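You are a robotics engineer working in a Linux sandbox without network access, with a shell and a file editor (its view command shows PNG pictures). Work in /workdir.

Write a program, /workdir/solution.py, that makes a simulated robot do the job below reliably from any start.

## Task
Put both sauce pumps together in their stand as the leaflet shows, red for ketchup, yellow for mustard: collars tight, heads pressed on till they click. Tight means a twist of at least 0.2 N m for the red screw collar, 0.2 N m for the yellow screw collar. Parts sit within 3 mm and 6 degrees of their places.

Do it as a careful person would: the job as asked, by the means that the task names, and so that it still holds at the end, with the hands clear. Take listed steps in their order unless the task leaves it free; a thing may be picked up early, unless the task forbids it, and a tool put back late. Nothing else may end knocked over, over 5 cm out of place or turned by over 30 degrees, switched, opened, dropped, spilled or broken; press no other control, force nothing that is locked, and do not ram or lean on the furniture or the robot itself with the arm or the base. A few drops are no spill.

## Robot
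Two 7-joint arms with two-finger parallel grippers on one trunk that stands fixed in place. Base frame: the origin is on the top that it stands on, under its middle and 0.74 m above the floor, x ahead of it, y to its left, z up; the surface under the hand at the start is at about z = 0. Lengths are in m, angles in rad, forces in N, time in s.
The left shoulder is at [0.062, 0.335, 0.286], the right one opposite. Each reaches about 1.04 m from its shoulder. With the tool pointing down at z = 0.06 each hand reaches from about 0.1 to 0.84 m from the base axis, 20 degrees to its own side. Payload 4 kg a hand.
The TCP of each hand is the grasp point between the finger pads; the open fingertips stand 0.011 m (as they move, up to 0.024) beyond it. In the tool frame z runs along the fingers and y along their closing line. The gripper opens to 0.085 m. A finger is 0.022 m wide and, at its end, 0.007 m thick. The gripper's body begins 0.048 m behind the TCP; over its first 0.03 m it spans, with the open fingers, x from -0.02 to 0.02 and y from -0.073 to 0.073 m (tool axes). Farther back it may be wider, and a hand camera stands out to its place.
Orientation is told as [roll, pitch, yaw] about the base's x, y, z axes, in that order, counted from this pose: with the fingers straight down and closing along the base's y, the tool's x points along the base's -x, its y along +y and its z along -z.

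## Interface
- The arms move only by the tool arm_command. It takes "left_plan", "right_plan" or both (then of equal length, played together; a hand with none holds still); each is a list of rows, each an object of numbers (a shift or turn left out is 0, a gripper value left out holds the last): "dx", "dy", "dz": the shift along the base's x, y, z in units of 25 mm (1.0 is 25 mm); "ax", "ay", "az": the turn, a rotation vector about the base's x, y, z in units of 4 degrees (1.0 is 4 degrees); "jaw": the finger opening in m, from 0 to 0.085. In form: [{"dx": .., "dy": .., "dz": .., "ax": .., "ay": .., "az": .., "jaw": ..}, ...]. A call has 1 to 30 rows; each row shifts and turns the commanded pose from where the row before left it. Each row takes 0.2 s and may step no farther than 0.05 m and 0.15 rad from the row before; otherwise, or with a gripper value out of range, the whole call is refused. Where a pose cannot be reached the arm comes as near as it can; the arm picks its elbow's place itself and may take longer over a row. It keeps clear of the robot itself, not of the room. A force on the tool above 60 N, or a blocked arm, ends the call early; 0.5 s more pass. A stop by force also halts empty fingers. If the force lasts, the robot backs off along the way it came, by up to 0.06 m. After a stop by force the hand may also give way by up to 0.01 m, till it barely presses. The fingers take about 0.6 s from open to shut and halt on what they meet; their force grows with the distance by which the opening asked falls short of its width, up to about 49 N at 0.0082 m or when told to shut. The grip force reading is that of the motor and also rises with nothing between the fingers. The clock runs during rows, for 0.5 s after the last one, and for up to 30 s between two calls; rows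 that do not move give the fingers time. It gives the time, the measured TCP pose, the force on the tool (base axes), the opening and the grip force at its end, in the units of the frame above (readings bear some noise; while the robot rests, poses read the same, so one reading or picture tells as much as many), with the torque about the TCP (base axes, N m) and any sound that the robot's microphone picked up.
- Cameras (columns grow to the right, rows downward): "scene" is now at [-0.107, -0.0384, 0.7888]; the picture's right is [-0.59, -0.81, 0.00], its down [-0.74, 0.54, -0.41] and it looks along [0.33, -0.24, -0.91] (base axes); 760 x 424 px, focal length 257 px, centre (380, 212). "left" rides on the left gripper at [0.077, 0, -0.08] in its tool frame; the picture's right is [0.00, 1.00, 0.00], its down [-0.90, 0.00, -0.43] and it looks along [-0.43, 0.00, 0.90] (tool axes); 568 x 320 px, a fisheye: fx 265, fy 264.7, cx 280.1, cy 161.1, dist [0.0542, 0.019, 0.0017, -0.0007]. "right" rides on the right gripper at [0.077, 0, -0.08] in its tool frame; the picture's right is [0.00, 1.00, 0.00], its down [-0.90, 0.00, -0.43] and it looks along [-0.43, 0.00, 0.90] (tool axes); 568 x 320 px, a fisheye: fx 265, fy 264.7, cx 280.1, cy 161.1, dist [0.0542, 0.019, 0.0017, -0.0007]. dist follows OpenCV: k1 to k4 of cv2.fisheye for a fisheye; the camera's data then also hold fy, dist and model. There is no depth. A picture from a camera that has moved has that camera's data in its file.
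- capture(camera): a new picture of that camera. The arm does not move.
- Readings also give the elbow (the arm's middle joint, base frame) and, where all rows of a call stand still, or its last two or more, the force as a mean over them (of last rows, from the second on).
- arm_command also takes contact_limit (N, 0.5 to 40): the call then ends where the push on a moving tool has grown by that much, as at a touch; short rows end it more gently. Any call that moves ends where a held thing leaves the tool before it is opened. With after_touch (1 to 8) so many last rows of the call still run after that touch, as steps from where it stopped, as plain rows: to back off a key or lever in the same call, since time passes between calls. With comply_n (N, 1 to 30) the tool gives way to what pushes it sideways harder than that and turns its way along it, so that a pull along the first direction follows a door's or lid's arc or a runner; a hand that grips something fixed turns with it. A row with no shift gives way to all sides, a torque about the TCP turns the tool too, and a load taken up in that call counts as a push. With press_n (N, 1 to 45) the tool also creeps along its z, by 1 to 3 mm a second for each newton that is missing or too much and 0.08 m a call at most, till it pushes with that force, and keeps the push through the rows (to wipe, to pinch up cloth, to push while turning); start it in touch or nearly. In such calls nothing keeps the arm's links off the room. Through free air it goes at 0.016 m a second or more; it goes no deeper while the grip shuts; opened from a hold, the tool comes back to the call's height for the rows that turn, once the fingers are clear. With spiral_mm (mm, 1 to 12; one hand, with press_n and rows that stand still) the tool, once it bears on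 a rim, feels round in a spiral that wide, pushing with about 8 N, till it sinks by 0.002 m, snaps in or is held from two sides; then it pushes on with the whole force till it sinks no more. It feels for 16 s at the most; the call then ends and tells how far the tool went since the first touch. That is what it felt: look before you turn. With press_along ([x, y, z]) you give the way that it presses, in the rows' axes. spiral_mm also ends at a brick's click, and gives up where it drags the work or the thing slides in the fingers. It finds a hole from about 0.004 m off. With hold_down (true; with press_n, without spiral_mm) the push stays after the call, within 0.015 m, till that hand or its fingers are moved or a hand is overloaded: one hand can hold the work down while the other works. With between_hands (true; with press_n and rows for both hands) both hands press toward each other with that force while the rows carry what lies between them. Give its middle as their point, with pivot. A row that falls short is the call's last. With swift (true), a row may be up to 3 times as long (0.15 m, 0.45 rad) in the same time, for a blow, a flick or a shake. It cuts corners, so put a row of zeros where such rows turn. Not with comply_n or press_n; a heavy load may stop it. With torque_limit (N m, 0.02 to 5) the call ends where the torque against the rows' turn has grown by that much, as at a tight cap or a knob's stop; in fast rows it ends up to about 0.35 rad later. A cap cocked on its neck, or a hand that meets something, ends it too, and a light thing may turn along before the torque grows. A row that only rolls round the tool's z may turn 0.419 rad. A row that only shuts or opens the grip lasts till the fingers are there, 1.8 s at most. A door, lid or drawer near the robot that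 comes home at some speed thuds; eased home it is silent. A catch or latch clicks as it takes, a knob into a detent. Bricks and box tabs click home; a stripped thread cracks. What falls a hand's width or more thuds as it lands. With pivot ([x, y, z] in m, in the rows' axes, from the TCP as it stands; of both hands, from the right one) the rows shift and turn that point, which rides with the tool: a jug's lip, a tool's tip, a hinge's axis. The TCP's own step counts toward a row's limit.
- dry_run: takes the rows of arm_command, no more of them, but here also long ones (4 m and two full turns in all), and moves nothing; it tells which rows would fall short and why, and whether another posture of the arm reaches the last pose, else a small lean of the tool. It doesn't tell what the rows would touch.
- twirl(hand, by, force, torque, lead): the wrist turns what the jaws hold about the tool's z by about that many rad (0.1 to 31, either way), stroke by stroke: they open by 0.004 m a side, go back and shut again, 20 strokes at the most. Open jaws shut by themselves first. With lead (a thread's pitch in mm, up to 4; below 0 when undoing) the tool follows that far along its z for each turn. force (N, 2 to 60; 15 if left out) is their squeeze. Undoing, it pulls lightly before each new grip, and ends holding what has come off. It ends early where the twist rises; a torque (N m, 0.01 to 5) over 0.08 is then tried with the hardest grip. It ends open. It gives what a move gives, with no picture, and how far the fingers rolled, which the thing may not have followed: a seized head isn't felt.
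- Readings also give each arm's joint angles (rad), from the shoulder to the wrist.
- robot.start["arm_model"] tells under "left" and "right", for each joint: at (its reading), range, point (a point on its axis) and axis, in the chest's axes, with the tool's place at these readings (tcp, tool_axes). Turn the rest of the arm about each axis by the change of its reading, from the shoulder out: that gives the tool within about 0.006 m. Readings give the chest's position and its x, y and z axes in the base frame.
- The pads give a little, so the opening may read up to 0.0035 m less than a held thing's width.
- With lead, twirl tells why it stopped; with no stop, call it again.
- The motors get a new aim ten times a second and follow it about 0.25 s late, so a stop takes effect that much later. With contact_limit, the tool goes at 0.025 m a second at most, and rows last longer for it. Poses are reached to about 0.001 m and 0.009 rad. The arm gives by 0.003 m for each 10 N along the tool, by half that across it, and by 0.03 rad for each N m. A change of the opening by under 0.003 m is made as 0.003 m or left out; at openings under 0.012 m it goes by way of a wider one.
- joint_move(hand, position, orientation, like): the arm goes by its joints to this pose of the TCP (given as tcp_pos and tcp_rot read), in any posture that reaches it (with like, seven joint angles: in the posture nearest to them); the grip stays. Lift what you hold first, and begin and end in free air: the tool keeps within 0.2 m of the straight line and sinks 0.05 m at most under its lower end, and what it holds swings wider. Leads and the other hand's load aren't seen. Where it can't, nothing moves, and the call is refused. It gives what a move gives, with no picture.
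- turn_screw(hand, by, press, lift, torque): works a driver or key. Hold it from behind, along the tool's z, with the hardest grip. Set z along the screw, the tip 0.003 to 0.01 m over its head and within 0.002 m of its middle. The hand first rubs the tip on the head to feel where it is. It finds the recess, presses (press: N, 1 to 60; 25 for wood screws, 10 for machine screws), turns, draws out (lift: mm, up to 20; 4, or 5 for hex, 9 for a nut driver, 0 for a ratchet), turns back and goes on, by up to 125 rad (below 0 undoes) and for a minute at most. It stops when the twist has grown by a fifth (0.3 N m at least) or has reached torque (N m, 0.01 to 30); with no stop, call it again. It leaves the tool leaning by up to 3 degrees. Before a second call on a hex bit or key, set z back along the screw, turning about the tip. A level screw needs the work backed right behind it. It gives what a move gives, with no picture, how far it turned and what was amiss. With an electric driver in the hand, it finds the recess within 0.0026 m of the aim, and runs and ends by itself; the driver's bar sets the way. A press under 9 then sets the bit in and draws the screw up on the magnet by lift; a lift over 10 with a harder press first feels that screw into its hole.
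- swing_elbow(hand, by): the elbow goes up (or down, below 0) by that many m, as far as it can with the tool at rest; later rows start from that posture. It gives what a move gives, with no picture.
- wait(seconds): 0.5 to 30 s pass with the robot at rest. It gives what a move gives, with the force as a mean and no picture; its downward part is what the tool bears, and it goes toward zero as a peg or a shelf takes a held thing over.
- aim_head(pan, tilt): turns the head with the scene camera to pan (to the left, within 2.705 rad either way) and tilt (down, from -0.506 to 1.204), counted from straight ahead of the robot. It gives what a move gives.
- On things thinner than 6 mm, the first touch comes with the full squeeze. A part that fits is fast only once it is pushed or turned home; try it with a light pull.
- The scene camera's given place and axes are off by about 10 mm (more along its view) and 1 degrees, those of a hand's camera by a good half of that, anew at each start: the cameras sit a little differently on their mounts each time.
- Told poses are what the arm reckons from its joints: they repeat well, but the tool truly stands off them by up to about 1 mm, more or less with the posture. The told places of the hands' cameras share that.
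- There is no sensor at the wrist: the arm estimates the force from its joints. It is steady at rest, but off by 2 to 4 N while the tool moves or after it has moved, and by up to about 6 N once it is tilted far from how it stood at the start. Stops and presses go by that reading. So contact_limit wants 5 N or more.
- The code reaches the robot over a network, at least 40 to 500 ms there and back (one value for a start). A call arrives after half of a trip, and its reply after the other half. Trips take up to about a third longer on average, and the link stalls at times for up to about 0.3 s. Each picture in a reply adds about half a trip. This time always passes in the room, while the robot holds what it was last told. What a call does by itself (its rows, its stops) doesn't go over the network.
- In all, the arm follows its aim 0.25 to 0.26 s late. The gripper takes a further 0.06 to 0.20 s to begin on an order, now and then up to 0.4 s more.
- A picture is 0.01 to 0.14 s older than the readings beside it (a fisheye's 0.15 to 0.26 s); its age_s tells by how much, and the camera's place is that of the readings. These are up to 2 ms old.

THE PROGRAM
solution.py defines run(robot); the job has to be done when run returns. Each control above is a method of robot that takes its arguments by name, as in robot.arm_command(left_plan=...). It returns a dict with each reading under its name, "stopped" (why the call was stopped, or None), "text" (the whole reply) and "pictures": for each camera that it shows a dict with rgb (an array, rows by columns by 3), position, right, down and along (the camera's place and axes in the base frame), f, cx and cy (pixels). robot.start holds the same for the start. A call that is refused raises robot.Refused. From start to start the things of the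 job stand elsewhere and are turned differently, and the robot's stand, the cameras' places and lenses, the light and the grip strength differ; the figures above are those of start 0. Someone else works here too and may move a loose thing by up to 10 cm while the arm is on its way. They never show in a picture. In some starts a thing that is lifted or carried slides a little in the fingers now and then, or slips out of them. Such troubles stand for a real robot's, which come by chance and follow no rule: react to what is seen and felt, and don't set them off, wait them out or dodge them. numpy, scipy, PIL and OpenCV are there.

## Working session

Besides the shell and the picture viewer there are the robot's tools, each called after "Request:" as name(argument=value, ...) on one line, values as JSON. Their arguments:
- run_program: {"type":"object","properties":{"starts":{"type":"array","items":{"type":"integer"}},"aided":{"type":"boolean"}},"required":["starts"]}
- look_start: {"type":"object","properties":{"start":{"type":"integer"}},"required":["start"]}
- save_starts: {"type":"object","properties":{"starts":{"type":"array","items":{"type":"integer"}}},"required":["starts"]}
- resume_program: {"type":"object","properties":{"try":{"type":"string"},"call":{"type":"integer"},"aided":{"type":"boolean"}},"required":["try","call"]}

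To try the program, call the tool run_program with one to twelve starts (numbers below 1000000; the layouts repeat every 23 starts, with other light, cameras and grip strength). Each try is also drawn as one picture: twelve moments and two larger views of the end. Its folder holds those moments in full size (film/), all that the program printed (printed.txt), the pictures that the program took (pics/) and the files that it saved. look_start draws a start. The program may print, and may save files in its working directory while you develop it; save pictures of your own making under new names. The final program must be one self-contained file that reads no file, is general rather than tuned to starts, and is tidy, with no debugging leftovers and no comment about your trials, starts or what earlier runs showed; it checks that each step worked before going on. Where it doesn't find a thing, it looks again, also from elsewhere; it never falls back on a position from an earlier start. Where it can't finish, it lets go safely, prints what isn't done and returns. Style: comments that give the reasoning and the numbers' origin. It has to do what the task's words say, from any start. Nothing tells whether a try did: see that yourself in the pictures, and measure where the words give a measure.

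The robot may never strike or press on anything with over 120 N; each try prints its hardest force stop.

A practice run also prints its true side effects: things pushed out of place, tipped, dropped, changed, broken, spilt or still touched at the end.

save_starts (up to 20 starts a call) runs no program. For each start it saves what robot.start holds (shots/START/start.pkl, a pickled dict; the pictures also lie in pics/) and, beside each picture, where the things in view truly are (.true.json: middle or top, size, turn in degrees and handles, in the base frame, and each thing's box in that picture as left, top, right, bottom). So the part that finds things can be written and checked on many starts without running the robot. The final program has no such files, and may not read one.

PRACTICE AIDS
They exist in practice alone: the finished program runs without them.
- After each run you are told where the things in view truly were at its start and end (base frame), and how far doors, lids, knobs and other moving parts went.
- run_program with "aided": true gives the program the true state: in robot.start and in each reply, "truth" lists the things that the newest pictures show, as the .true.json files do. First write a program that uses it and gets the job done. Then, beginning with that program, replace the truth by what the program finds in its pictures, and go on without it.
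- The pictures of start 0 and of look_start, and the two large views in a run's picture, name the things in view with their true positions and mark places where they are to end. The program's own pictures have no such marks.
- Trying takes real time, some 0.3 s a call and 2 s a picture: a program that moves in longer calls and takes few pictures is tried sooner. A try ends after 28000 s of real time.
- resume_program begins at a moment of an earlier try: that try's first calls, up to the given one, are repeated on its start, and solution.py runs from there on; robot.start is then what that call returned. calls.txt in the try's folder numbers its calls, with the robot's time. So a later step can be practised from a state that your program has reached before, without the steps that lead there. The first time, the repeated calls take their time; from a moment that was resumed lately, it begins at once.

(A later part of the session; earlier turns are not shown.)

```bash
cd /workdir; cat src/70_counter.py src/55_find.py
```

```text
# ---------------------------------------------------------------- keeping track of what is on the counter

REACH = np.array([(-0.1, -0.8), (1.2, 0.8)])  # the corners of what the two arms can reach
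TRAVEL_HEIGHT = 0.125  # over the tallest loose part: a barrel that stands on a board
MOUNT_SPREAD = np.r_[5 * MM, 5 * MM, 10 * MM, [0.6 * DEG] * 3]  # how far a hand camera sits off its told pose
FOUND, FAINT = 0.3, 0.15  # the share of its edges that bears a thing out, and the share that is worth a closer look
SURE = 0.43  # for a long white thing, a third of which any straight edge bears out, and for a coil seen from afar
# The survey's pictures, from 0.43 m up: (heading from the shoulder toward the other arm, distance, slant).
SWEEP = ((-24, 0.72, 15), (3, 0.8, 20), (27, 0.82, 20), (50, 0.68, 15), (70, 0.42, 12),
         (40, 0.36, 3), (5, 0.36, 3), (-35, 0.36, 3))
# Large things are looked for first, so that their edges aren't taken for small ones.
SEARCH_ORDER = (("leaflet",), ("stand", "board", "jar", "lid"), ("head", "barrel"), ("collar", "plunger"),
                ("spring", "ball"))


class Counter:
    """Finds the things. Each is either in cell.things, in a hand, or in `lost` with its last pose as a hint."""

    def __init__(self, cell):
        self.cell, self.sweeps = cell, 0
        self.lost = [Thing(LEAFLET), Thing(STAND)]
        for sauce in SAUCES:
            self.lost += [Thing(BOARDS[0], None, "blue"), Thing(JAR), Thing(BARREL), Thing(BALL),
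                          Thing(SPRING, None, "wire"), *(Thing(kind, None, sauce) for kind in (LID, PLUNGER, COLLAR, HEAD))]
        self.hinted = []  # the lost things that have not yet been looked for round their hints
        self.mirages = []  # (kind, point) where a closer look showed nothing
        self.footprints = []  # points on which things have been seen to stand
        self.touched = set()  # what the fingers have closed on, or tried to

    def others(self, *things):
        return [thing for thing in self.cell.things if thing not in things]

    def lose(self, thing):
        self.cell.things = self.others(thing)
        self.lost.append(thing)
        self.hinted.append(thing)

    # ---- taking pictures

    def sweep(self):
        """Pictures of the whole counter from both hands; each sweep from a little elsewhere."""
        views, shift = [], (0, 11, -9, 5)[self.sweeps % 4]
        self.sweeps += 1
        for hand in self.cell.hands:
            hand.other.park()
            for heading, distance, lean in SWEEP:
                heading = -np.sign(hand.arm.shoulder[1]) * (heading + shift) * DEG
                target = hand.arm.shoulder * [1, 1, 0] + turn(heading * EZ) @ EX * distance
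                changes = np.array(list(itertools.product((0, 10, -10), (0, -20, 20))))
                poses = [camera_pose(target, slant(heading, angle), 0.43 / np.cos(angle), roll)
                         for angle, roll in (changes + (lean, 0)) * DEG]
                with contextlib.suppress(Trouble):  # the pictures overlap, so one may be left out
                    hand.travel(*hand.best_of(poses, np.abs(changes) @ (0.6, 0.25)))
                    views.append(hand.look())
        return views

    def look_round(self, hand, point, count, distance=0.26, slants=(35, 20), seen=(), subject=()):
        """Pictures of a point from directions well apart, till there are `count` with those already seen."""
        hand.other.park()
        views, hiding = list(seen), [thing for thing in self.others(*subject) if thing.distance(point) > 0.005]
        directions = [(slant(heading * DEG, lean * DEG), 2 * k)
                      for k, lean in enumerate(slants) for heading in range(0, 360, 30)]
        directions = [(direction, cost + 50 * any(thing.crossed(point, point - distance * direction) > 0
                                                  for thing in [MAST, *hiding])) for direction, cost in directions]
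        for _ in range(count + 3):
            if len(views) >= count:
                break
            options = []
            for direction, cost in directions:
                nearest = min((np.arccos(direction @ unit(point - view.pose.p) - 1e-9) for view in views), default=1)
                if nearest > 0.5 * slants[0] * DEG:
                    poses = [camera_pose(point, direction, distance, roll * DEG) for roll in range(0, 360, 60)]
                    options += [(pose, cost + 4 * pose.axis[2] - 12 * min(nearest, 0.75)) for pose in poses]
            with contextlib.suppress(Trouble):
                hand.travel(*hand.best_of([pose for pose, _ in options], [cost for _, cost in options]))
                views.append(hand.look())
        return views

    # ---- finding

    def calibrate(self, views):
        """A first correction of both hand cameras, from the things that their colours give away."""
        cameras = [hand.camera for hand in self.cell.hands]
        for camera in cameras:
            balance(camera, views)
        for view in views:
            view.develop()
        leaflet = Chart(views, *REACH, [MAST], 0.006).guesses(Thing(LEAFLET), Pose(), 1)
        chart = Chart(views, *REACH, [MAST, *leaflet], 0.006)
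        marks = chart.guesses(Thing(Kind("plate", BOARDS[0].solids[:1], 2), None, "blue"), Pose(), 2)
        marks += [guess for sauce in SAUCES for guess in chart.guesses(Thing(LID, None, sauce), Pose(), 1)]
        self.refine(marks, spread(10, 0.1, 0.1, 8), views, leaflet, (12, 8, 6, 4, 3, 2), MOUNT_SPREAD)

    def refine(self, things, slack, views, others, reaches, mount_slack):
        fit([([thing], slack) for thing in things], views, others, reaches,
            {hand.camera: mount_slack for hand in self.cell.hands})
        for view in views:
            view.develop()

    def gather(self, views, low, high, follow_up=True):
        """Look for the lost things in these views of a patch of the counter. Faint signs of them become hints."""
        for names in SEARCH_ORDER:
            wanted = [thing for thing in self.lost if thing.kind.name in names]
            chart = wanted and Chart(views, low, high, [MAST, *self.cell.things])
            for name in sorted({str(thing) for thing in wanted}, key=lambda name: (names.index(name.split()[-1]), name)):
                alike, known = [thing for thing in wanted if str(thing) == name], [MAST, *self.cell.things]
                # A steel ball mirrors the board, so it hardly shows; but it is kept on the board's tee.
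                likely = tees(known) if name == "ball" and not set(alike) <= self.touched else ()
                found = [(share, seen) for share, seen in identify(chart, alike[0], known, len(alike) + 1, likely)
                         if not any(kind is seen.kind and np.linalg.norm(seen.middle - point) < 0.015 and share < 0.5
                                    for kind, point in self.mirages)]
                for share, seen in found[:len(alike)]:
                    thing = min(alike, key=lambda thing: np.linalg.norm(thing.middle - seen.middle))
                    alike.remove(thing)
                    if share >= (SURE if seen.kind in (JAR, BARREL) or seen.kind is SPRING and follow_up else FOUND):
                        thing.kind, thing.pose = seen.kind, seen.pose
                        self.lost.remove(thing)
                        self.cell.things.append(thing)
                        self.footprints.append(thing.skin[thing.skin[:, 2] < 0.02])
                    elif share >= FAINT and follow_up:
                        thing.pose = seen.pose
                        self.hinted.append(thing)

    def survey(self):
        """Find all things, and with them how the cameras truly sit. Returns the stand."""
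        for hand in self.cell.hands:
            hand.glide(hand.aim.shifted(max(BLIND_HEIGHT + 0.05 - hand.pose.p[2], 0) * EZ))
        views = self.sweep()
        self.calibrate(views)
        self.gather(views, *REACH)
        if any(thing.kind.radius > 0.05 for thing in self.lost):  # only with these known can the hands go lower
            self.gather(self.sweep(), *REACH)
        stand = next((thing for thing in self.cell.things if thing.kind is STAND), None)
        if stand is None:
            raise Trouble("the stand was not found")
        self.cell.floor = TRAVEL_HEIGHT
        # Near pictures with the tool turned all ways tell a camera's shift from its tilt.
        for hand in self.cell.hands[::-1]:
            views += self.look_round(hand, stand.middle, 4, 0.27, subject=[stand])
        flat = [thing for thing in self.cell.things if thing.kind in (STAND, *BOARDS, JAR, LID) and thing.pose.tilt < DEG]
        self.refine(flat, spread(3, 0.1, 0.1, 2), views, self.others(*flat), (4, 3, 2, 1.5, 1.5), MOUNT_SPREAD / 2)
        for thing in self.others(*flat):
            if thing.kind is not LEAFLET:
                thing.pose = measure(thing, views, self.others(thing), (3, 2, 1.5))[0].pose
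        self.search_nearby()
        return stand

    def search_nearby(self):
        """Look round the places where things were lost; someone moves a thing by 0.1 m at most."""
        while self.hinted:
            thing, views = self.hinted[-1], []
            point = thing.middle * [1, 1, 0] + 0.02 * EZ
            for hand in sorted(self.cell.hands, key=lambda hand: hand.remoteness(point)):
                if thing in self.lost:
                    views += self.look_round(hand, point, 4, 0.33, (25, 38, 10))
                    self.gather(views, point - 0.3, point + 0.3, follow_up=False)
            if thing in self.lost:
                self.mirages.append((thing.kind, thing.middle))
            self.hinted.pop()

    def search_everywhere(self):
        self.gather(self.sweep(), *REACH)
        self.search_nearby()

    # ---- checking

    def review(self, thing, views):
        """Refit a loose thing to new pictures. Returns False if they speak against its being there."""
        fitted, share, n = measure(thing, views, self.others(thing))
        before, n_before = support(thing, views, self.others(thing))
        if share >= max(FOUND, before - 0.1) and n >= 12:
            if thing.kind is SPRING:  # the ends of a coil are slanted, so one picture misplaces it by up to 3 mm
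                return np.linalg.norm(fitted.middle - thing.middle) < 0.0045
            thing.pose = fitted.pose
        return max(share, before) >= FOUND or n_before < 12

    def strays(self, things, view):
        """Those of the things that a picture should show clearly, and doesn't."""
        scores = [(thing, *support(thing, [view], self.others(thing))) for thing in things]
        return [thing for thing, share, n in scores if n >= 30 and share < 0.2 and not self.review(thing, [view])]

    def free_spots(self, part, near):
        """Clear places on the counter, the nearest first. Between things there is sure to be counter."""
        things = self.others(part)
        points = np.mgrid[0.1:0.9:0.02, -0.6:0.6:0.02, 0:1].reshape(3, -1).T
        points = points[Delaunay(np.vstack(self.footprints)[:, :2]).find_simplex(points[:, :2]) >= 0]
        room = np.min([thing.distance(points + z * EZ) for thing in [MAST, *things] for z in (0.005, 0.05, 0.1)], 0)
        room -= part.kind.radius if part.kind is BARREL else np.linalg.norm(part.kind.skin[:, :2], axis=1).max()
        stretch = np.min([np.abs(np.linalg.norm((points - hand.arm.shoulder)[:, :2], axis=1) - 0.48)
                          for hand in self.cell.hands], 0)
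        cost = np.linalg.norm(points - near, axis=1) + 4 * (stretch - 0.15).clip(0) - 6 * room.clip(None, 0.055)
        spots = []
        for point in points[np.argsort(cost)][room[np.argsort(cost)] > 0.005]:
            if len(spots) < 4 and all(np.linalg.norm(point - other) > 0.07 for other in [part.middle * [1, 1, 0], *spots]):
                spots.append(point)
        return spots


# ---------------------------------------------------------------- finding things

GRID = 0.0025  # about one and a half pixels of a survey picture
TILE = 4  # the lens is worked out once for so many cells each way


def unexplained(view, known):
    """A copy of a view in which the edges and colours of things already known are masked, like the robot."""
    mask = cv2.erode(view.free, np.ones((5, 5)), borderValue=0)
    for thing in filter(view.faces, known):
        for piece in [thing, *thing.marks]:
            for pixel in visible_edges(piece, view, ())[1].round().astype(int).tolist():
                cv2.circle(mask, pixel, 3, 0, -1)
            if piece.colour in SAUCES or piece.kind in (LEAFLET, MAST.kind):
                for solid in piece.kind.solids:
                    points = piece.pose(solid.skin(0.02))
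                    pixels = view.project(points[view.pose.local(points)[:, 2] > 0]).astype(np.int32)
                    if len(pixels):
                        cv2.fillConvexPoly(mask, cv2.convexHull(pixels), 0)
    view = copy.copy(view)
    view.free = mask
    return view


def balance(camera, views):
    """Find the colour cast. The steel counter is grey; the floor and the paper are warmer, the boards few."""
    points = np.mgrid[0.1:0.7:0.01, -0.4:0.4:0.01, 0:1].reshape(3, -1).T
    pixels = [(view, view.project(points)) for view in views if view.camera is camera]
    rgb = np.vstack([sample(view.smooth, at[view.shows(at)]) for view, at in pixels])
    logs = np.log(rgb[(rgb.min(1) > 60) & (rgb.max(1) < 245) & has_colour(rgb, None)])
    logs -= logs.mean(1, keepdims=True)
    cool = np.argsort(logs[:, 2] - logs[:, 0])[int(0.55 * len(logs)):int(0.8 * len(logs))]
    camera.gains = camera.gains * np.exp(-np.median(logs[cool], axis=0))


class Chart:
    """What several views say about level planes over a patch of the counter.

    A rim shows at the same place in all views only on the plane at its own height, so clutter at other
    heights (the floor, the leaflet's drawings) fades in the mean.
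    """

    def __init__(self, views, low, high, known=(), blur=0.002):
        self.views, self.layers = [unexplained(view, known) for view in views], {}
        self.low, self.blur = np.array(low[:2]), blur
        self.shape = tuple(TILE * np.ceil((high[:2] - self.low) / GRID / TILE).astype(int)[::-1])

    def _sight(self, view, level):
        """The part of the grid that a view sees steeply enough, its pixels, and how far each counts."""
        height = view.pose.p[2] - level * MM
        corners = (view.pose.p[:2] - self.low + 1.6 * abs(height) * np.array([[-1], [1]])) / GRID / TILE
        (x0, y0), (x1, y1) = corners.clip([[0], [1]], np.array(self.shape[::-1]) // TILE - [[1], [0]]).astype(int)
        x1, y1 = max(x1, x0 + 1), max(y1, y0 + 1)
        cells = TILE * np.dstack(np.meshgrid(np.arange(x0, x1), np.arange(y0, y1))) + (TILE - 1) / 2
        points = np.insert(self.low + GRID * cells, 2, level * MM, axis=2)
        steep = height / np.linalg.norm(points - view.pose.p, axis=2)
        coarse = np.dstack([view.project(points), (5 * (steep - 0.55)).clip(0, 1)]).astype(np.float32)
        fine = cv2.resize(coarse, None, fx=TILE, fy=TILE)
        pixels = np.ascontiguousarray(fine[..., :2])
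        weight = fine[..., 2] * cv2.remap(view.free, pixels, None, cv2.INTER_LINEAR)
        return np.s_[TILE * y0:TILE * y1, TILE * x0:TILE * x1], pixels, weight

    def layer(self, what, level):
        """The share of views with a colour at each place. "edges" gives their direction, as cos and sin of twice it."""
        if (what, level) not in self.layers:
            total, seen = np.zeros((2, *self.shape), np.float32), np.full(self.shape, 0.3, np.float32)
            for view in self.views:
                part, pixels, weight = self._sight(view, level)
                if what == "edges":
                    grey = cv2.remap(view.grey, pixels, None, cv2.INTER_LINEAR)
                    gx, gy = (cv2.Sobel(grey, -1, *order, scale=1 / 8) for order in ((1, 0), (0, 1)))
                    gain = weight / (gx * gx + gy * gy + 6 ** 2)  # a step of 12 grey levels counts half
                    values = gain * (gx * gx - gy * gy), gain * 2 * gx * gy
                else:
                    values = [weight * cv2.remap(view.coloured(what), pixels, None, cv2.INTER_LINEAR)]
                for plane, value in zip(total, values):
                    plane[part] += value
                seen[part] += weight
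            self.layers[what, level] = [cv2.GaussianBlur(plane / seen, (0, 0), self.blur / GRID)
                                        for plane in total[:1 + (what == "edges")]]
        return self.layers[what, level]

    def score(self, probes, yaw):
        """How well a shape, given by points on its rims, fits at each place in this yaw."""
        total, R = np.zeros(self.shape, np.float32), turn(yaw * EZ)
        for colour, point, normal in probes:
            (x, y, z), (nx, ny, _) = R @ point, R @ normal
            level = 4 * round(z / 0.004)
            if colour is None:
                terms = zip(self.layer("edges", level), (0, 0), (nx * nx - ny * ny, 2 * nx * ny))
            else:  # the colour is to be there inside the rim, and gone outside it
                side = 0.001 + 1.2 * self.blur
                terms = zip([self.layer(colour, level)[0]] * 2, (-side, side), (1, -1))
            for layer, side, weight in terms:
                i, j = round((y + side * ny) / GRID), round((x + side * nx) / GRID)
                into, out_of = (np.s_[max(-s * i, 0):self.shape[0] - max(s * i, 0),
                                      max(-s * j, 0):self.shape[1] - max(s * j, 0)] for s in (1, -1))
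                cv2.scaleAdd(layer[out_of], weight / len(probes), total[into], total[into])
        return total

    def guesses(self, thing, rest, count):
        """The best places for a thing in one of its rest poses."""
        kind, probes = thing.kind, rim_probes(thing.at(rest))
        repeats = kind.symmetry if rest.tilt == 0 else 1
        yaws = np.arange(0, 2 * np.pi / repeats, 2.5 * self.blur / min(kind.radius, 0.08)) if repeats else [0.0]
        best, best_yaw = np.zeros((2, *self.shape), np.float32)
        for yaw in yaws:
            score = self.score(probes, yaw)
            if rest.tilt > 1:  # a long edge, such as the counter's, suits a lying thing all along its length
                length = (turn(yaw * EZ) @ rest.axis * kind.height / GRID)[1::-1].astype(int)
                score -= sum(np.roll(score, way * length, (0, 1)) for way in (-1, 1)).clip(0) / 2
            best_yaw[score > best], best = yaw, np.maximum(best, score)
        peaks = (best == ndimage.maximum_filter(best, int(kind.radius / GRID))) & (best > 0.35 * best.max())
        cells = np.argwhere(peaks)[np.argsort(-best[peaks])[:count]]
        return [thing.at(Pose.flat(*self.low + GRID * np.array([j, i]), 0, best_yaw[i, j]) @ rest) for i, j in cells]


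def rim_probes(thing, most=60):
    """Level edges as seen from straight above: (colour, point, outward normal)."""
    probes, eye = [], thing.middle + 10 * EZ + [0.01, 0.003, 0]
    for piece in thing.marks if thing.kind is LEAFLET else [thing]:
        found = [solid.edges(piece.pose.local(eye), 0.004) for solid in piece.kind.solids]
        points, tangents, normals, _ = map(np.concatenate, zip(*found))
        points, tangents, normals = piece.pose(points), tangents @ piece.pose.R.T, normals @ piece.pose.R.T
        normals = unit(normals * [1, 1, 0])
        keep = (np.abs(tangents[:, 2]) < 0.9) & (piece.crossed(points + 1e-4 * normals, eye) < 0.0004)
        if piece.colour in CHROMA:  # only the outline shows in a mask of the colour
            beside = points + 0.003 * normals
            keep &= (piece.crossed(beside, beside - 0.03 * EZ) == 0) & (piece.crossed(beside, eye) == 0)
        probes += [(piece.colour, point, normal) for point, normal in zip(points[keep], normals[keep])]
    return [probes[i] for i in np.unique(np.linspace(0, len(probes) - 1, most).round().astype(int))]


def ground(points, known):
    """The height of the plate or board under each point, or of the counter."""
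    height = np.zeros(len(points))
    for thing in known:
        if thing.kind in (STAND, *BOARDS):
            plate = thing.kind.solids[0]
            height[plate.distance(thing.pose.local(points) * [1, 1, 0]) <= 0] = plate.z1
    return height


def tees(known):
    return [Pose(board.pose(spot * MM)) for board, spot in on_boards(TEE, known)]


def overlap(thing, known):
    """How deep a thing would stick in the others; below 0, the gap to the nearest."""
    near = [other for other in known
            if np.linalg.norm(other.middle - thing.middle) < other.kind.radius + thing.kind.radius]
    return -min([min(a.distance(b.skin).min(), a.distance(b.pose(b.kind.core)).min() - 0.005)
                 for other in near for a, b in ((thing, other), (other, thing))], default=0.05)


def has_room(thing, known):
    """Whether a thing can be there at all. A collar's open skirt may hang over a plate's corner."""
    plates = [other for other in known if other.kind in (STAND, *BOARDS)]
    if any(other.kind is thing.kind and np.linalg.norm(other.middle - thing.middle) < thing.kind.solids[0].a
           for other in known):
        return False
    return overlap(thing, plates) < 0.008 and overlap(thing, [other for other in known if other not in plates]) < 0.004


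def settled(thing, known):
    """The thing in its nearest rest pose, on what lies under it."""
    def lean(rest):
        if thing.kind.symmetry == 0:
            return abs(thing.pose.tilt - rest.tilt)
        return np.arccos(np.clip(np.abs(rest.R[2, :2]) @ np.abs(thing.pose.R[2, :2]) + rest.R[2, 2] * thing.pose.R[2, 2], -1, 1))

    rest, up = min(thing.kind.rests, key=lean), thing.pose.R[2]
    sideways = unit(up * [1, 1, 0]) if thing.kind.symmetry == 0 else np.sign(up) * np.abs(unit(rest.R[2] * [1, 1, 0]))
    up = np.sin(rest.tilt) * sideways + np.cos(rest.tilt) * EZ
    pose = thing.pose.turned(turn_vector(turn_onto(thing.pose.R @ up, EZ)), thing.middle)
    skin = pose(thing.kind.skin)
    for tee in tees(known) if thing.kind is BALL else ():
        if np.linalg.norm((tee.p - pose.p)[:2]) < 0.007:
            return thing.at(pose.shifted((tee.p[2] - pose.p[2]) * EZ))
    return thing.at(pose.shifted(-(skin[:, 2] - ground(skin, known)).min() * EZ))


def measure(thing, views, known, reaches=(5, 4, 3, 2, 1.5)):
    """Fit a loose thing. It is taken to rest flat, unless the pictures clearly show it leaning on something.

    Returns the thing as fitted, the share of its edges that are borne out, and their number.
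    """
    views = [view for view in views if view.faces(thing)]

    def fitted(pose, slack):
        trial = thing.at(pose)
        fit([([trial], slack)], views, known, reaches)
        return trial, *support(trial, views, known)

    options = [fitted(settled(thing, known).pose, spread(5, 0.1, 0.1, 8))]
    flat, share, _ = options[0]
    if thing.kind is BARREL and flat.pose.tilt > 1 and share > 0.3:  # only its few end edges place it lengthwise
        options += [fitted(flat.pose.shifted(way * flat.pose.axis), spread(5, 0.1, 0.1, 8)) for way in (-0.005, 0.005)]
    best = max(options, key=lambda option: option[1])
    if overlap(thing, known) > -0.012:
        free, share, n = fitted(thing.pose.shifted(best[0].middle - flat.middle), spread(5, 2, 8, 8))
        far, angle = free.pose.apart(settled(free, known).pose)
        if (far > 0.005 or angle > 3 * DEG) and overlap(free, known) > -0.004 and share > best[1] + 0.02:
            return free, share, n
    return best


def variants(guess, known):
    """A chart tells neither the ends of a long thing apart, nor whether a tall one leans on a bay's rim."""
    guess = settled(guess, known)
    yield guess
    if guess.kind in BOARDS:
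        mirrored = Thing(BOARDS[guess.kind is BOARDS[0]], guess.pose, guess.colour)
        yield mirrored
        yield mirrored.at(guess.pose.turned(np.pi * EZ))
    if guess.kind in (STAND, *BOARDS) or guess.pose.tilt > 1 and guess.kind is not SPRING:
        yield guess.at(guess.pose.turned(np.pi * EZ, guess.middle))
        if guess.kind is BARREL:  # it may be its body alone that suits the chart
            yield guess.at(guess.pose.turned(np.pi * EZ, guess.pose(0.08 * EZ)))
    elif guess.kind in (BARREL, PLUNGER) and overlap(guess, [thing for thing in known if thing.kind is STAND]) > -0.01:
        for heading in np.arange(6) * 60 * DEG:
            yield guess.at(guess.pose.turned(turn(heading * EZ) @ EX * 18 * DEG, guess.pose(guess.kind.height * EZ)))


def identify(chart, wanted, known, count=1, likely=()):
    """Things like the wanted one that aren't known yet, the best first, as (support, thing).

    At the `likely` poses a faint sign of it is enough.
    """
    rests = wanted.kind.rests
    if wanted.kind in (BARREL, JAR):  # on a plate; a colour shows at any height, but edges only at their own
        rests = rests + [rest.shifted(0.009 * EZ) for rest in rests]
    guesses = [(guess, 0) for rest in rests for guess in chart.guesses(wanted, rest, count + 2)]
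    options = []
    for guess, bonus in guesses + [(wanted.at(pose), 0.25) for pose in likely]:
        for thing in variants(guess, known):
            if overlap(thing, known) < 0.009:
                thing, share, n = measure(thing, chart.views, known)
                options.append((share * n / (n + 10) + bonus, thing))
    found = []
    for share, thing in sorted(options, key=lambda option: -option[0]):
        if has_room(thing, [*known, *(other for _, other in found)]):
            found.append((share, thing))
    return found


def shows_in_bore(kind, barrel, view):
    """Whether a picture taken straight down a barrel's bore shows a ball in it, or a spring."""
    def rings(radii, z):
        circle = turn(np.outer(np.arange(36) * 10 * DEG, EZ)) @ EX
        return sample(view.grey, view.project(barrel.pose((np.multiply.outer(radii, circle) + z * EZ) * MM)))

    if kind is BALL:  # it is some 4 times as bright as the floor round it; the empty seat is darker than that floor
        return np.median(rings([1, 2, 3], 75)) > 1.5 * np.median(rings([7.5], 68))
    profiles = rings(np.arange(5, 11, 0.25), 108)  # the top coil is a bright ridge; a bare wall only brightens outward
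    troughs = np.maximum(np.minimum.accumulate(profiles), np.minimum.accumulate(profiles[::-1])[::-1])
    return (profiles - troughs).max(0).mean() > 6
```

```bash
cd /workdir; cat dev/lib.py dev/log.py dev/rec.py dev/inject.py dev/build.sh dev/ed.py; cut -c1-260 runs/021_start150/log.txt | head -60
```

```text
import sys,pickle,glob,time,json,os; sys.path.insert(0,'/workdir/dev')
from mont import mont
for _f in sorted(glob.glob('/workdir/src/*.py')): exec(compile(open(_f).read(),_f,'exec'))
np.set_printoptions(precision=3,suppress=True,linewidth=170)
def six(x): return Pose(np.array(x[:3])*MM,turn(np.array(x[3:6])*DEG))
def start_of(n): return pickle.load(open(f'/workdir/shots/{n%23}/start.pkl','rb'))
def tool_of(last,h): return Pose(last[h+'_tcp_pos'],Rotation.from_euler('xyz',last[h+'_tcp_rot']).as_matrix()@TOOL_DOWN)
_arms={}
def bulk_of(last,cam):
    out=[]
    for h in HANDS:
        if h not in _arms: _arms[h]=Arm(start_of(0),h)
        P=tool_of(last,h); A=_arms[h]
        out+=[carried(gripper(min(max(last[h+'_finger_gap'],0),.085)),P.p[None],P.R[None])[0],A.link_balls(np.array(last[h+'_joint angles']))[0,:None if h!=cam else -4],[[*A.shoulder[:2],z,.048] for z in np.arange(.04,.3,.03)]]
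    return np.vstack(out)
def cams_of(mounts=None):
    C={n:Camera(n) for n in ('left','right','scene')}
    for n,m in (mounts or {}).items(): C[n].mount=m
    return C
def load(f,C=None):
    d=pickle.load(open(f,'rb')); cam=d['camera']
    if C is None:
        C=cams_of({cam:Pose(*d['mount'])} if d['mount'] else None); C[cam].gains=d.get('gains',C[cam].gains)
    v=View(d['pic'],C[cam],bulk_of(d['last'],cam))
    v.name=f; v.data=d; return v
def views_of(run,mounts=None,cams=HANDS,bal=True,n=None):
    C=cams_of(mounts)
    vs=[v for v in (load(f,C) for f in sorted(glob.glob(f'/workdir/runs/{run}/v???.pkl'))[:n]) if v.camera.name in cams]
    if bal:
        for c in cams: balance(C[c],vs[:16])
        for v in vs: v.develop()
    return vs
def shown(v): return (v.rgb[:,:,::-1]*(.6+.4*v.free[...,None])).astype(np.uint8)
M3={'right':six([-0.95,-0.38,-7.33,.93,.08,.73]),'left':six([6.07,.88,-1.09,-.19,-.01,-.14])}
C3=cams_of(M3)
def load_old(f,cam='right'):
    d=pickle.load(open(f,'rb')); v=View(d['pic'],C3[cam],bulk_of(d['last'],cam)); v.name=f; v.data=d; return v
def crop(v,things,others=(),z=4,pad=10,reach=2,draw=True):
    things=[t for t in things if v.faces(t)]
    if not things: return np.zeros((10,10,3),np.uint8)
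    uv=np.vstack([v.project(t.pose(t.kind.skin)) for t in things])
    lo,hi=np.maximum(uv.min(0)-pad,0).astype(int),np.minimum(uv.max(0)+pad,v.size).astype(int)
    if (hi-lo).min()<3: return np.zeros((10,10,3),np.uint8)
    if z>20: z=z/(hi-lo).max()
    im=cv2.resize(shown(v)[lo[1]:hi[1],lo[0]:hi[0]],None,fx=z,fy=z,interpolation=cv2.INTER_CUBIC)
    for t in things if draw else ():
        P,px,ac,lit,inner=visible_edges(t,v,[o for o in [*things,*others] if o is not t])
        if not len(P): continue
        o,c=find_edges(v,t.colour,px,ac,lit,inner,reach)
        for a,b,w in zip(px,px+o[:,None]*ac,c):
            A=tuple(((a-lo+.5)*z-.5).round().astype(int).tolist()); B=tuple(((b-lo+.5)*z-.5).round().astype(int).tolist())
            if w>.3: cv2.line(im,A,B,(0,200,0),1)
            cv2.circle(im,A,1,(255,60,0) if w>.3 else (255,0,255),-1)
    return im
BOARD=BOARDS[0]
NAMES={'sauce jar':'JAR','jar lid':'LID','pump barrel':'BARREL','valve ball':'BALL','pump spring':'SPRING','plunger':'PLUNGER','screw collar':'COLLAR','pump head':'HEAD','drying board':'BOARD','leaflet':'LEAFLET'}
def from_truth(t):
    n=t['name']; col=n.split()[0] if n.split()[0] in SAUCES else None
    k=globals().get(NAMES.get(n[len(col)+1:] if col else n,'_none'))
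    if k is None: return None
    col=col or {'SPRING':'wire','BOARD':'blue'}.get(k.name.upper())
    R=turn(EZ*t['yaw']*DEG)
    c=np.array([0,-.0305 if k is HEAD else 0,t['size'][2]/2])
    th=Thing(k,Pose(np.array(t['centre'])-R@c,R),col); th.true_tilt=t['tilt']; th.true_centre=np.array(t['centre']); return th
def truth_things(tr): return [x for x in map(from_truth,tr) if x]
RUNS={int(r.split('start')[1])%23:r.split('/')[-1] for r in sorted(glob.glob('/workdir/runs/01[345]_start*'))}
def all_truth(vs):
    T=[]
    for v in vs:
        for t in truth_things(v.data['truth'] or []):
            if not any(o.kind is t.kind and np.linalg.norm(o.pose.p-t.pose.p)<.01 for o in T): T.append(t)
    for t in T:
        if t.kind is BOARD:
            b=[t.pose.local(o.middle) for o in T if o.kind is BALL and np.linalg.norm(o.middle-t.middle)<.07]
            if b and b[0][0]<0 or not b and support(Thing(BOARDS[1],t.pose,'blue'),vs)[0]>support(t,vs)[0]: t.kind=BOARDS[1]
    return T
def to_six(P): return np.r_[P.p/MM,turn_vector(P.R)/DEG]
def mount_of(vs,cam):
    v=[v for v in vs if v.camera.name==cam][0]; return v.told.inverse()@v.pose
def cal_views(L):
    m=pickle.load(open('/workdir/tmp/mounts.pkl','rb'))[L]; return views_of(RUNS[L],{c:six(x) for c,x in m.items()})
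def cams(vs): return list({v.camera.name:v.camera for v in vs}.values())
def truth_all(L,vs):
    ST=pickle.load(open('/workdir/tmp/stands.pkl','rb')); T=all_truth(vs)+[Thing(STAND,Pose(*ST[L]).shifted(-ST[L][0][2]*EZ))]; T[-1].true_tilt=0; return T
def best_views(vs,t,n,b=8): return sorted([v for v in vs if v.faces(t) and v.shows(v.project(t.middle[None]),b)[0]],key=lambda v:np.linalg.norm(v.pose.p-t.middle))[:n]
KINDS={k.name:k for k in (*STEPS,STAND,LEAFLET,BOARDS[0])}
def things_of(v): return [Thing(KINDS[n],Pose(p,R),c) for n,c,p,R in v.data['things']]
def held_of(v):
    for h,(n,c,p,R) in v.data['holds'].items(): return Thing(KINDS[n],tool_of(v.data['last'],h)@Pose(p,R),c)
def logged(run,pat):
    import re
    return [(f[:-7]+f'v{int(l.split()[2][1:]):03d}.pkl',l) for f in sorted(glob.glob(f'/workdir/runs/{run}/log.txt')) for l in open(f) if re.search(pat,l)]
def nearest_truth(v,t):
    T=[x for x in truth_things(v.data['truth'] or []) if x.kind is t.kind]
    return min(T,key=lambda x:np.linalg.norm(x.true_centre-t.middle)) if T else None
def tile(ims,cols,out='/workdir/tmp/a.png'):
    h,w=max(i.shape[0] for i in ims),max(i.shape[1] for i in ims); im=np.zeros((h*-(-len(ims)//cols),w*cols,3),np.uint8)
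    for k,i in enumerate(ims): im[k//cols*h:k//cols*h+i.shape[0],k%cols*w:k%cols*w+i.shape[1]]=i
    cv2.imwrite(out,im)
def around(v,p,r,z,things=(),raw=False):
    c=v.project(p); M=np.array([[z,0,z*(r-c[0])],[0,z,z*(r-c[1])]]); im=cv2.warpAffine(v.rgb[:,:,::-1] if raw else shown(v),M,(int(2*r*z),)*2,flags=cv2.INTER_CUBIC)
    for t in things:
        for a in visible_edges(t,v,())[1]: cv2.circle(im,tuple((a*z+M[:,2]).round().astype(int).tolist()),1,(0,0,255),-1)
    return im


# dev only: a log of what the program believes, beside the truth when the run is aided
import time as _time
_LOG = open('log.txt', 'w'); _TRUTH = {}; _CELL = []
def _v(x, k=1000, d=1): return '[' + ' '.join(f'{a:.{d}f}' for a in np.ravel(x) * k) + ']'
def log(*a):
    c = _CELL[0]; print(f"{c.readings['t']:.0f}s #{c.calls} v{getattr(c, 'count', -1)}", *a, file=_LOG, flush=True)
_call = Cell.call
def _logged_call(self, name, **k):
    if not _CELL: _CELL.append(self); self.calls = 0
    self.calls += 1
    try: r = _call(self, name, **k)
    except Trouble:
        if name == 'joint_move': log('    refused', k['hand'], 'from', _v(self.readings[k['hand'] + '_joint angles'], 1, 3), 'to', _v(k['like'], 1, 3), 'other', _v(self.readings[HANDS[k['hand'] == HANDS[0]] + '_joint angles'], 1, 3))
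        raise
    if r.get('truth'): _TRUTH['now'] = r['truth']
    if r.get('stopped') or r.get('heard'): log('   ', name, {a: b for a, b in k.items() if 'plan' not in a and a not in ('position', 'orientation', 'like')}, 'STOP', (lambda s: s[-32:] if 'as was asked' in s or 'asked for' in s else s[:400])(str(r.get('stopped')).split(';')[0]), 'HEARD', r.get('heard'), *[_v(r[h + '_contact_force'], 1) for h in HANDS if h + '_plan' in k or k.get('hand') == h])
    return r
Cell.call = _logged_call
def _true(part, pose=None):
    pose = pose or part.pose
    mid = pose([0, -.0305 if part.kind is HEAD else 0, part.kind.height / 2])
    c = [t for t in _TRUTH.get('now', []) if t['name'].split()[-1] == part.kind.name and (part.colour not in SAUCES or part.colour in t['name'])]
    if not c: return ''
    t = min(c, key=lambda t: np.linalg.norm(t['centre'] - mid))
    return f"err{_v(mid - t['centre'])} tilt {pose.tilt / DEG:.1f}/{t['tilt']}" + (f" yaw {pose.yaw / DEG:.1f}/{t['yaw']}" if part.kind.symmetry else '')
def _wrap(cls, name, after=None, before=None):
    f = getattr(cls, name)
    def g(*a, **k):
        s = before(*a, **k) if before else None
        r = f(*a, **k)
        if after: after(r, s, *a, **k)
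        return r
    setattr(cls, name, g)
def _six(P): return _v(P.p) + _v(turn_vector(P.R), 1 / DEG)
def _lean(v): return f'{np.arccos(np.clip(-v.tool.axis[2], -1, 1)) / DEG:.0f}'
_wrap(Counter, 'survey', lambda r, s, self: log('survey', 'stand', _six(r.pose), 'mounts', *[_six(h.camera.mount) for h in self.cell.hands], 'lost', *self.lost))
_wrap(Counter, 'gather', lambda r, s, self, *a, **k: log('gather', len(s), 'wanted; lost', *self.lost, *([f'| {t} {_v(t.middle, d=0)} {t.pose.tilt / DEG:.0f}' for t in s if t not in self.lost] if len(s) < 8 else [])), lambda self, *a, **k: list(self.lost))
def _rev(r, s, self, t, views):
    sh, n = support(t, views, self.others(t)); log('  review', t, r, f'{sh:.2f}/{n:.0f}', 'moved', _v(t.middle - s), _true(t))
_wrap(Counter, 'review', _rev, lambda self, t, v: t.middle)
_wrap(Job, 'step', None, lambda self, k, s: log('=====', s, k.name, f'cpu {_time.process_time():.0f}'))
_wrap(Job, 'take', lambda r, s, self, v: log(' taken, gap', _v(v.hand.gap)), lambda self, v: log(' take', v.part, v.hand.name, _v(v.part.middle, d=0), 'lean', _lean(v), f'cost {v.cost:.0f} grip {v.grip.cost:.0f} open {v.opening * 1000:.0f}'))
_wrap(Job, 'leave', None, lambda self, v: log(' leave', v.hand.load, 'at', v.place.host, _v(v.place.pose.p, d=0), 'lean', _lean(v), f'drop {v.drop * 1000:.0f}'))
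def _load(r, s, self, h, view):
    t = h.load.at(h.pose @ h.hold); sh, n = support(t, [view], self.cell.things)
    log('  load', f'{sh:.2f}/{n:.0f}', 'moved', _v(h.hold(t.kind.middle) - s(t.kind.middle)), _v(turn_vector(h.hold.R @ s.R.T), 1 / DEG), _true(t))
_wrap(Job, 'review_load', _load, lambda self, h, v: h.hold)
def _host(r, s, self, host, views, *part):
    sh, n = support(r, views, [*part, *self.counter.others(host, *part)])
    log('  host', r, f'{sh:.2f}/{n:.0f}', 'moved', _v(r.pose.p - host.pose.p), f'{(r.pose.yaw - host.pose.yaw) / DEG:.1f}', _true(r))
_wrap(Job, 'sight_host', _host)
_wrap(Job, 'lower', lambda r, s, self, h, goal, *a, **k: log('  lower', r, 'from', s, 'to', _v(h.pose.p - goal.p), 'F', _v(h.read('contact_force'), 1)), lambda self, h, goal, *a, **k: _v(h.pose.p - goal.p) + _v(turn_vector(h.pose.R @ goal.R.T), 1 / DEG) + ' M' + _v(h.read('moment'), 1, 2))
_wrap(Job, 'tip_in', lambda r, s, self, h, goal, *a, **k: log('  tip_in', r, 'to', _v(h.pose.p - goal.p), _v(turn_vector(h.pose.R @ goal.R.T), 1 / DEG), 'F', _v(h.read('contact_force'), 1), 'M', _v(h.read('moment'), 1, 2)))
_wrap(Hand, 'push', lambda r, s, h, f, **k: log('   push', f, *k, s, 'moved', _v(h.pose.p - h._p0), 'F', _v(h.read('contact_force'), 1)), lambda h, f, **k: (setattr(h, '_p0', h.pose.p), 'F' + _v(h.read('contact_force'), 1) + ' M' + _v(h.read('moment'), 1, 2))[1])
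_wrap(Job, 'inspect', lambda r, s, self, h, part, place, *a: log('  inspect', part, r and _six(r), r and _true(part, place.pose @ r)))
_wrap(Job, 'press', lambda h, s, self, head: log('  pressed', self.cell.heard))
_wrap(Job, 'over_pump', None, lambda self, part: log(' over_pump', part))
_wrap(Job, 'check_bore', lambda r, s, self, h, part, b: log('  in bore', part))
_wrap(Job, 'set_down', None, lambda self, h: log(' set_down', h.load))
_init = Trouble.__init__
def _trouble(self, *a):
    _init(self, *a)
    if _CELL: log('TROUBLE', *a)
Trouble.__init__ = _trouble


# dev only: record every picture with the readings
import pickle as _pk
_photo = Cell.photograph
def _rec(self, camera):
    cap = self.robot.capture
    box_ = {}
    class _R:
        def __getattr__(s, k): return getattr(robot0, k)
        def capture(s, **k):
            box_['r'] = cap(**k); return box_['r']
    robot0, self.robot = self.robot, _R()
    try: v = _photo(self, camera)
    finally: self.robot = robot0
    self.count = getattr(self, 'count', -1) + 1
    pic = dict(box_['r']['pictures'][camera.name]); pic['rgb'] = np.array(pic['rgb'], np.uint8)
    v.name = f'v{self.count:03d}'
    _pk.dump(dict(pic=pic, camera=camera.name, last={k: x for k, x in self.readings.items() if k not in ('pictures', 'text')}, truth=box_['r'].get('truth'),
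                  mount=(camera.mount.p, camera.mount.R), gains=camera.gains,
                  things=[(t.kind.name, t.colour, t.pose.p, t.pose.R) for t in self.things],
                  holds={h.name: (h.load.kind.name, h.load.colour, h.hold.p, h.hold.R) for h in self.hands if h.load}), open(v.name + '.pkl', 'wb'))
    return v
Cell.photograph = _rec


# dev only: let some parts fall during the first lift, to practise the recovery
_take = Job.take
_INJ = {}
def _injecting_take(self, visit):
    if not _INJ:
        _INJ['rng'] = np.random.default_rng(int(abs(np.sum(self.cell.robot.start['pictures']['scene']['rgb'], dtype=np.int64))))
        _INJ['kinds'] = list(_INJ['rng'].choice([k.name for k in STEPS], 3, replace=False, p=np.array([.5, 1, 1, 1.5, .5, 1, 1.5, 2]) / 9))
        log('INJECT plan', _INJ['kinds'])
    hand = visit.hand
    if visit.part.kind.name in _INJ['kinds']:
        glide = hand.glide
        def faulty(pose, *a, **k):
            if hand.load and hand.load.kind.name in _INJ['kinds']:
                _INJ['kinds'].remove(hand.load.kind.name)
                h = _INJ['rng'].uniform(0.015, 0.08)
                glide(hand.aim.shifted(h * EZ), 0.05)
                log('INJECT drop', hand.load, round(h * 1000))
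                self.cell.call('arm_command', **{hand.name + '_plan': [{'jaw': min(hand.gap + 0.012, OPEN), 'dz': 0.3}, {'dz': 0.4}, {'dz': 0.4}, {'dz': 0.4}, {'dz': 0.4}]})
                hand.aim = hand.pose
                hand.width = 1.0
                hand.check_load()
            return glide(pose, *a, **k)
        hand.glide = faulty
        try: return _take(self, visit)
        finally: del hand.glide
    return _take(self, visit)
Job.take = _injecting_take
#!/bin/bash
# build.sh [final]  -> solution.py with (or without) the dev recorder and log
cd /workdir; if [ "$1" = final ]; then cat src/*.py > solution.py; else cat src/*.py dev/rec.py dev/log.py $2 > solution.py; fi; python3 -m py_compile solution.py && wc -l solution.py
def sub(f,a,b,n=1):
    f='/workdir/'+f; s=open(f).read(); assert s.count(a)>=1,(f,a); open(f,'w').write(s.replace(a,b) if n==0 else s.replace(a,b,n))
def between(f,a,b,new):
    f='/workdir/'+f; s=open(f).read(); i=s.index(a); j=s.index(b,i) if b else len(s); open(f,'w').write(s[:i]+new+s[j:])
75s #53 v15 gather 20 wanted; lost spring
180s #94 v27 gather 1 wanted; lost | spring [421 -432 20] 0
180s #94 v27 survey stand [449.7 -50.5 -0.0][-0.0 0.0 89.9] mounts [-2.1 3.6 -8.8][-0.1 0.0 -0.2] [7.7 0.9 -1.3][-0.2 -0.4 -0.4] lost
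182s #95 v27 ===== red jar cpu 55
182s #95 v27 INJECT plan [np.str_('plunger'), np.str_('ball'), np.str_('head')]
182s #95 v27  take yellow collar right [461 -97 18] lean 0 cost 0 grip 15 open 38
188s #98 v28   review yellow collar True 0.92/70 moved [-0.0 0.7 0.0] err[0.3 0.5 0.0] tilt 0.0/0
192s #101 v29   review yellow collar False 0.01/72 moved [0.0 0.0 0.0] err[30.3 0.5 0.0] tilt 0.0/0
192s #101 v29 TROUBLE the yellow collar is not where it was
195s #102 v29 ===== red jar cpu 56
212s #114 v33 gather 1 wanted; lost | yellow collar [431 -97 18] 0
212s #114 v33  take yellow collar right [431 -97 18] lean 0 cost 3 grip 15 open 38
219s #117 v34   review yellow collar True 0.85/70 moved [0.0 -0.3 0.0] err[0.1 -0.2 -0.0] tilt 0.0/0
223s #120 v35   review yellow collar True 0.69/65 moved [0.6 -0.2 -0.0] err[0.7 -0.5 -0.0] tilt 0.0/0
226s #122 v35     arm_command {'contact_limit': 8} STOP  changed by as much as was asked HEARD None [-1.9 0.9 1.0]
226s #122 v35 TROUBLE the fingers met something on their way to the yellow collar
229s #123 v35 ===== red jar cpu 58
229s #123 v35  take yellow collar right [432 -97 18] lean 0 cost 2 grip 15 open 38
243s #128 v36   review yellow collar True 0.87/88 moved [-0.1 1.1 -0.0] err[0.6 0.6 -0.0] tilt 0.0/0
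246s #131 v37   review yellow collar True 0.74/114 moved [-0.1 -0.1 0.0] err[0.4 0.5 -0.0] tilt 0.0/0
253s #133 v37     arm_command {'contact_limit': 8} STOP stopped in row 2 (right hand): the force on the tool passed its limit at 63 N (the readings are from after the stop) HEARD None [-1.5 0.0 -0.1]
253s #133 v37 TROUBLE the fingers met something on their way to the yellow collar
256s #134 v37 ===== red jar cpu 59
256s #134 v37  take yellow collar right [431 -97 18] lean 0 cost 6 grip 15 open 38
261s #138 v38   review yellow collar True 0.86/86 moved [0.2 0.2 -0.0] err[0.6 0.7 -0.0] tilt 0.0/0
264s #141 v39   review yellow collar True 0.76/119 moved [0.1 -0.1 -0.0] err[0.6 0.6 -0.0] tilt 0.0/0
271s #143 v39     arm_command {'contact_limit': 8} STOP stopped in row 2 (right hand): the force on the tool passed its limit at 63 N (the readings are from after the stop) HEARD None [-1.3 2.6 -0.3]
271s #143 v39 TROUBLE the fingers met something on their way to the yellow collar
274s #144 v39 ===== red jar cpu 60
274s #144 v39  take yellow collar right [432 -96 18] lean 0 cost 3 grip 15 open 38
288s #149 v40   review yellow collar True 0.86/87 moved [-0.9 -0.7 0.0] err[-0.2 -0.1 -0.0] tilt 0.0/0
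291s #152 v41   review yellow collar True 0.71/105 moved [0.0 0.4 -0.0] err[-0.2 0.3 -0.0] tilt 0.0/0
299s #156 v42   review yellow collar True 0.61/79 moved [-0.0 -0.1 0.0] err[-0.2 0.3 0.0] tilt 0.0/0
303s #159 v42     arm_command {} STOP stopped in row 1 (right hand): the arm was blocked (hand on something outside) HEARD None [-3.8 0.0 5.1]
303s #159 v42 TROUBLE the right arm was stopped: stopped in row 1 (right hand): the arm was blocked (hand on something outside); the commanded pose is now the measured one
306s #160 v42 ===== red jar cpu 62
306s #160 v42  take yellow collar right [431 -97 18] lean 0 cost 5 grip 15 open 27
311s #164 v43   review yellow collar True 0.89/88 moved [-1.2 -0.6 -0.0] err[-0.5 0.6 -0.0] tilt 0.0/0
314s #167 v44   review yellow collar True 0.75/117 moved [0.3 0.2 0.0] err[-0.2 0.8 -0.0] tilt 0.0/0
317s #168 v44     arm_command {} STOP stopped in row 2 (right hand): the held thing left the tool HEARD None [-2.6 -0.9 7.1]
317s #168 v44 TROUBLE the right arm was stopped: stopped in row 2 (right hand): the held thing left the tool; the commanded pose is now the measured one
320s #169 v44 ===== red jar cpu 63
320s #169 v44  take yellow collar right [430 -97 18] lean 0 cost 6 grip 15 open 38
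326s #173 v45   review yellow collar True 0.88/89 moved [0.2 0.0 -0.0] err[-0.0 0.8 -0.0] tilt 0.0/0
329s #176 v46   review yellow collar True 0.67/115 moved [0.2 -0.0 -0.0] err[0.1 0.8 -0.0] tilt 0.0/0
336s #178 v46     arm_command {'contact_limit': 8} STOP stopped in row 2 (right hand): the force on the tool passed its limit at 62 N (the readings are from after the stop) HEARD None [-4.3 0.1 2.2]
336s #178 v46 TROUBLE the fingers met something on their way to the yellow collar
339s #179 v46 ===== red jar cpu 64
339s #179 v46  take yellow collar right [430 -97 18] lean 0 cost 6 grip 15 open 27
344s #183 v47   review yellow collar True 0.85/88 moved [-0.5 -0.2 0.0] err[-0.3 0.6 -0.0] tilt 0.0/0
348s #186 v48   review yellow collar True 0.72/107 moved [0.0 0.5 -0.0] err[-0.3 1.0 -0.0] tilt 0.0/0
355s #188 v48     arm_command {'contact_limit': 8} STOP  changed by as much as was asked HEARD None [-4.3 -1.1 2.5]
355s #188 v48 TROUBLE the fingers met something on their way to the yellow collar
358s #189 v48 ===== yellow jar cpu 65
358s #189 v48  take yellow collar right [430 -97 18] lean 0 cost 3 grip 15 open 38
363s #193 v49   review yellow collar True 0.88/87 moved [-0.0 -0.3 0.0] err[-0.3 0.7 -0.0] tilt 0.0/0
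366s #196 v50   review yellow collar True 0.76/106 moved [-0.1 0.3 -0.0] err[-0.4 1.1 -0.0] tilt 0.0/0
371s #200 v51   review yellow collar True 0.68/78 moved [0.3 -0.3 0.0] err[-0.1 0.7 0.0] tilt 0.0/0
374s #203 v51     arm_command {} STOP stopped in row 1 (right hand): the arm was blocked (hand on something outside) HEARD None [-8.2 -1.2 5.7]
374s #203 v51 TROUBLE the right arm was stopped: stopped in row 1 (right hand): the arm was blocked (hand on something outside); the commanded pose is now the measured one
```

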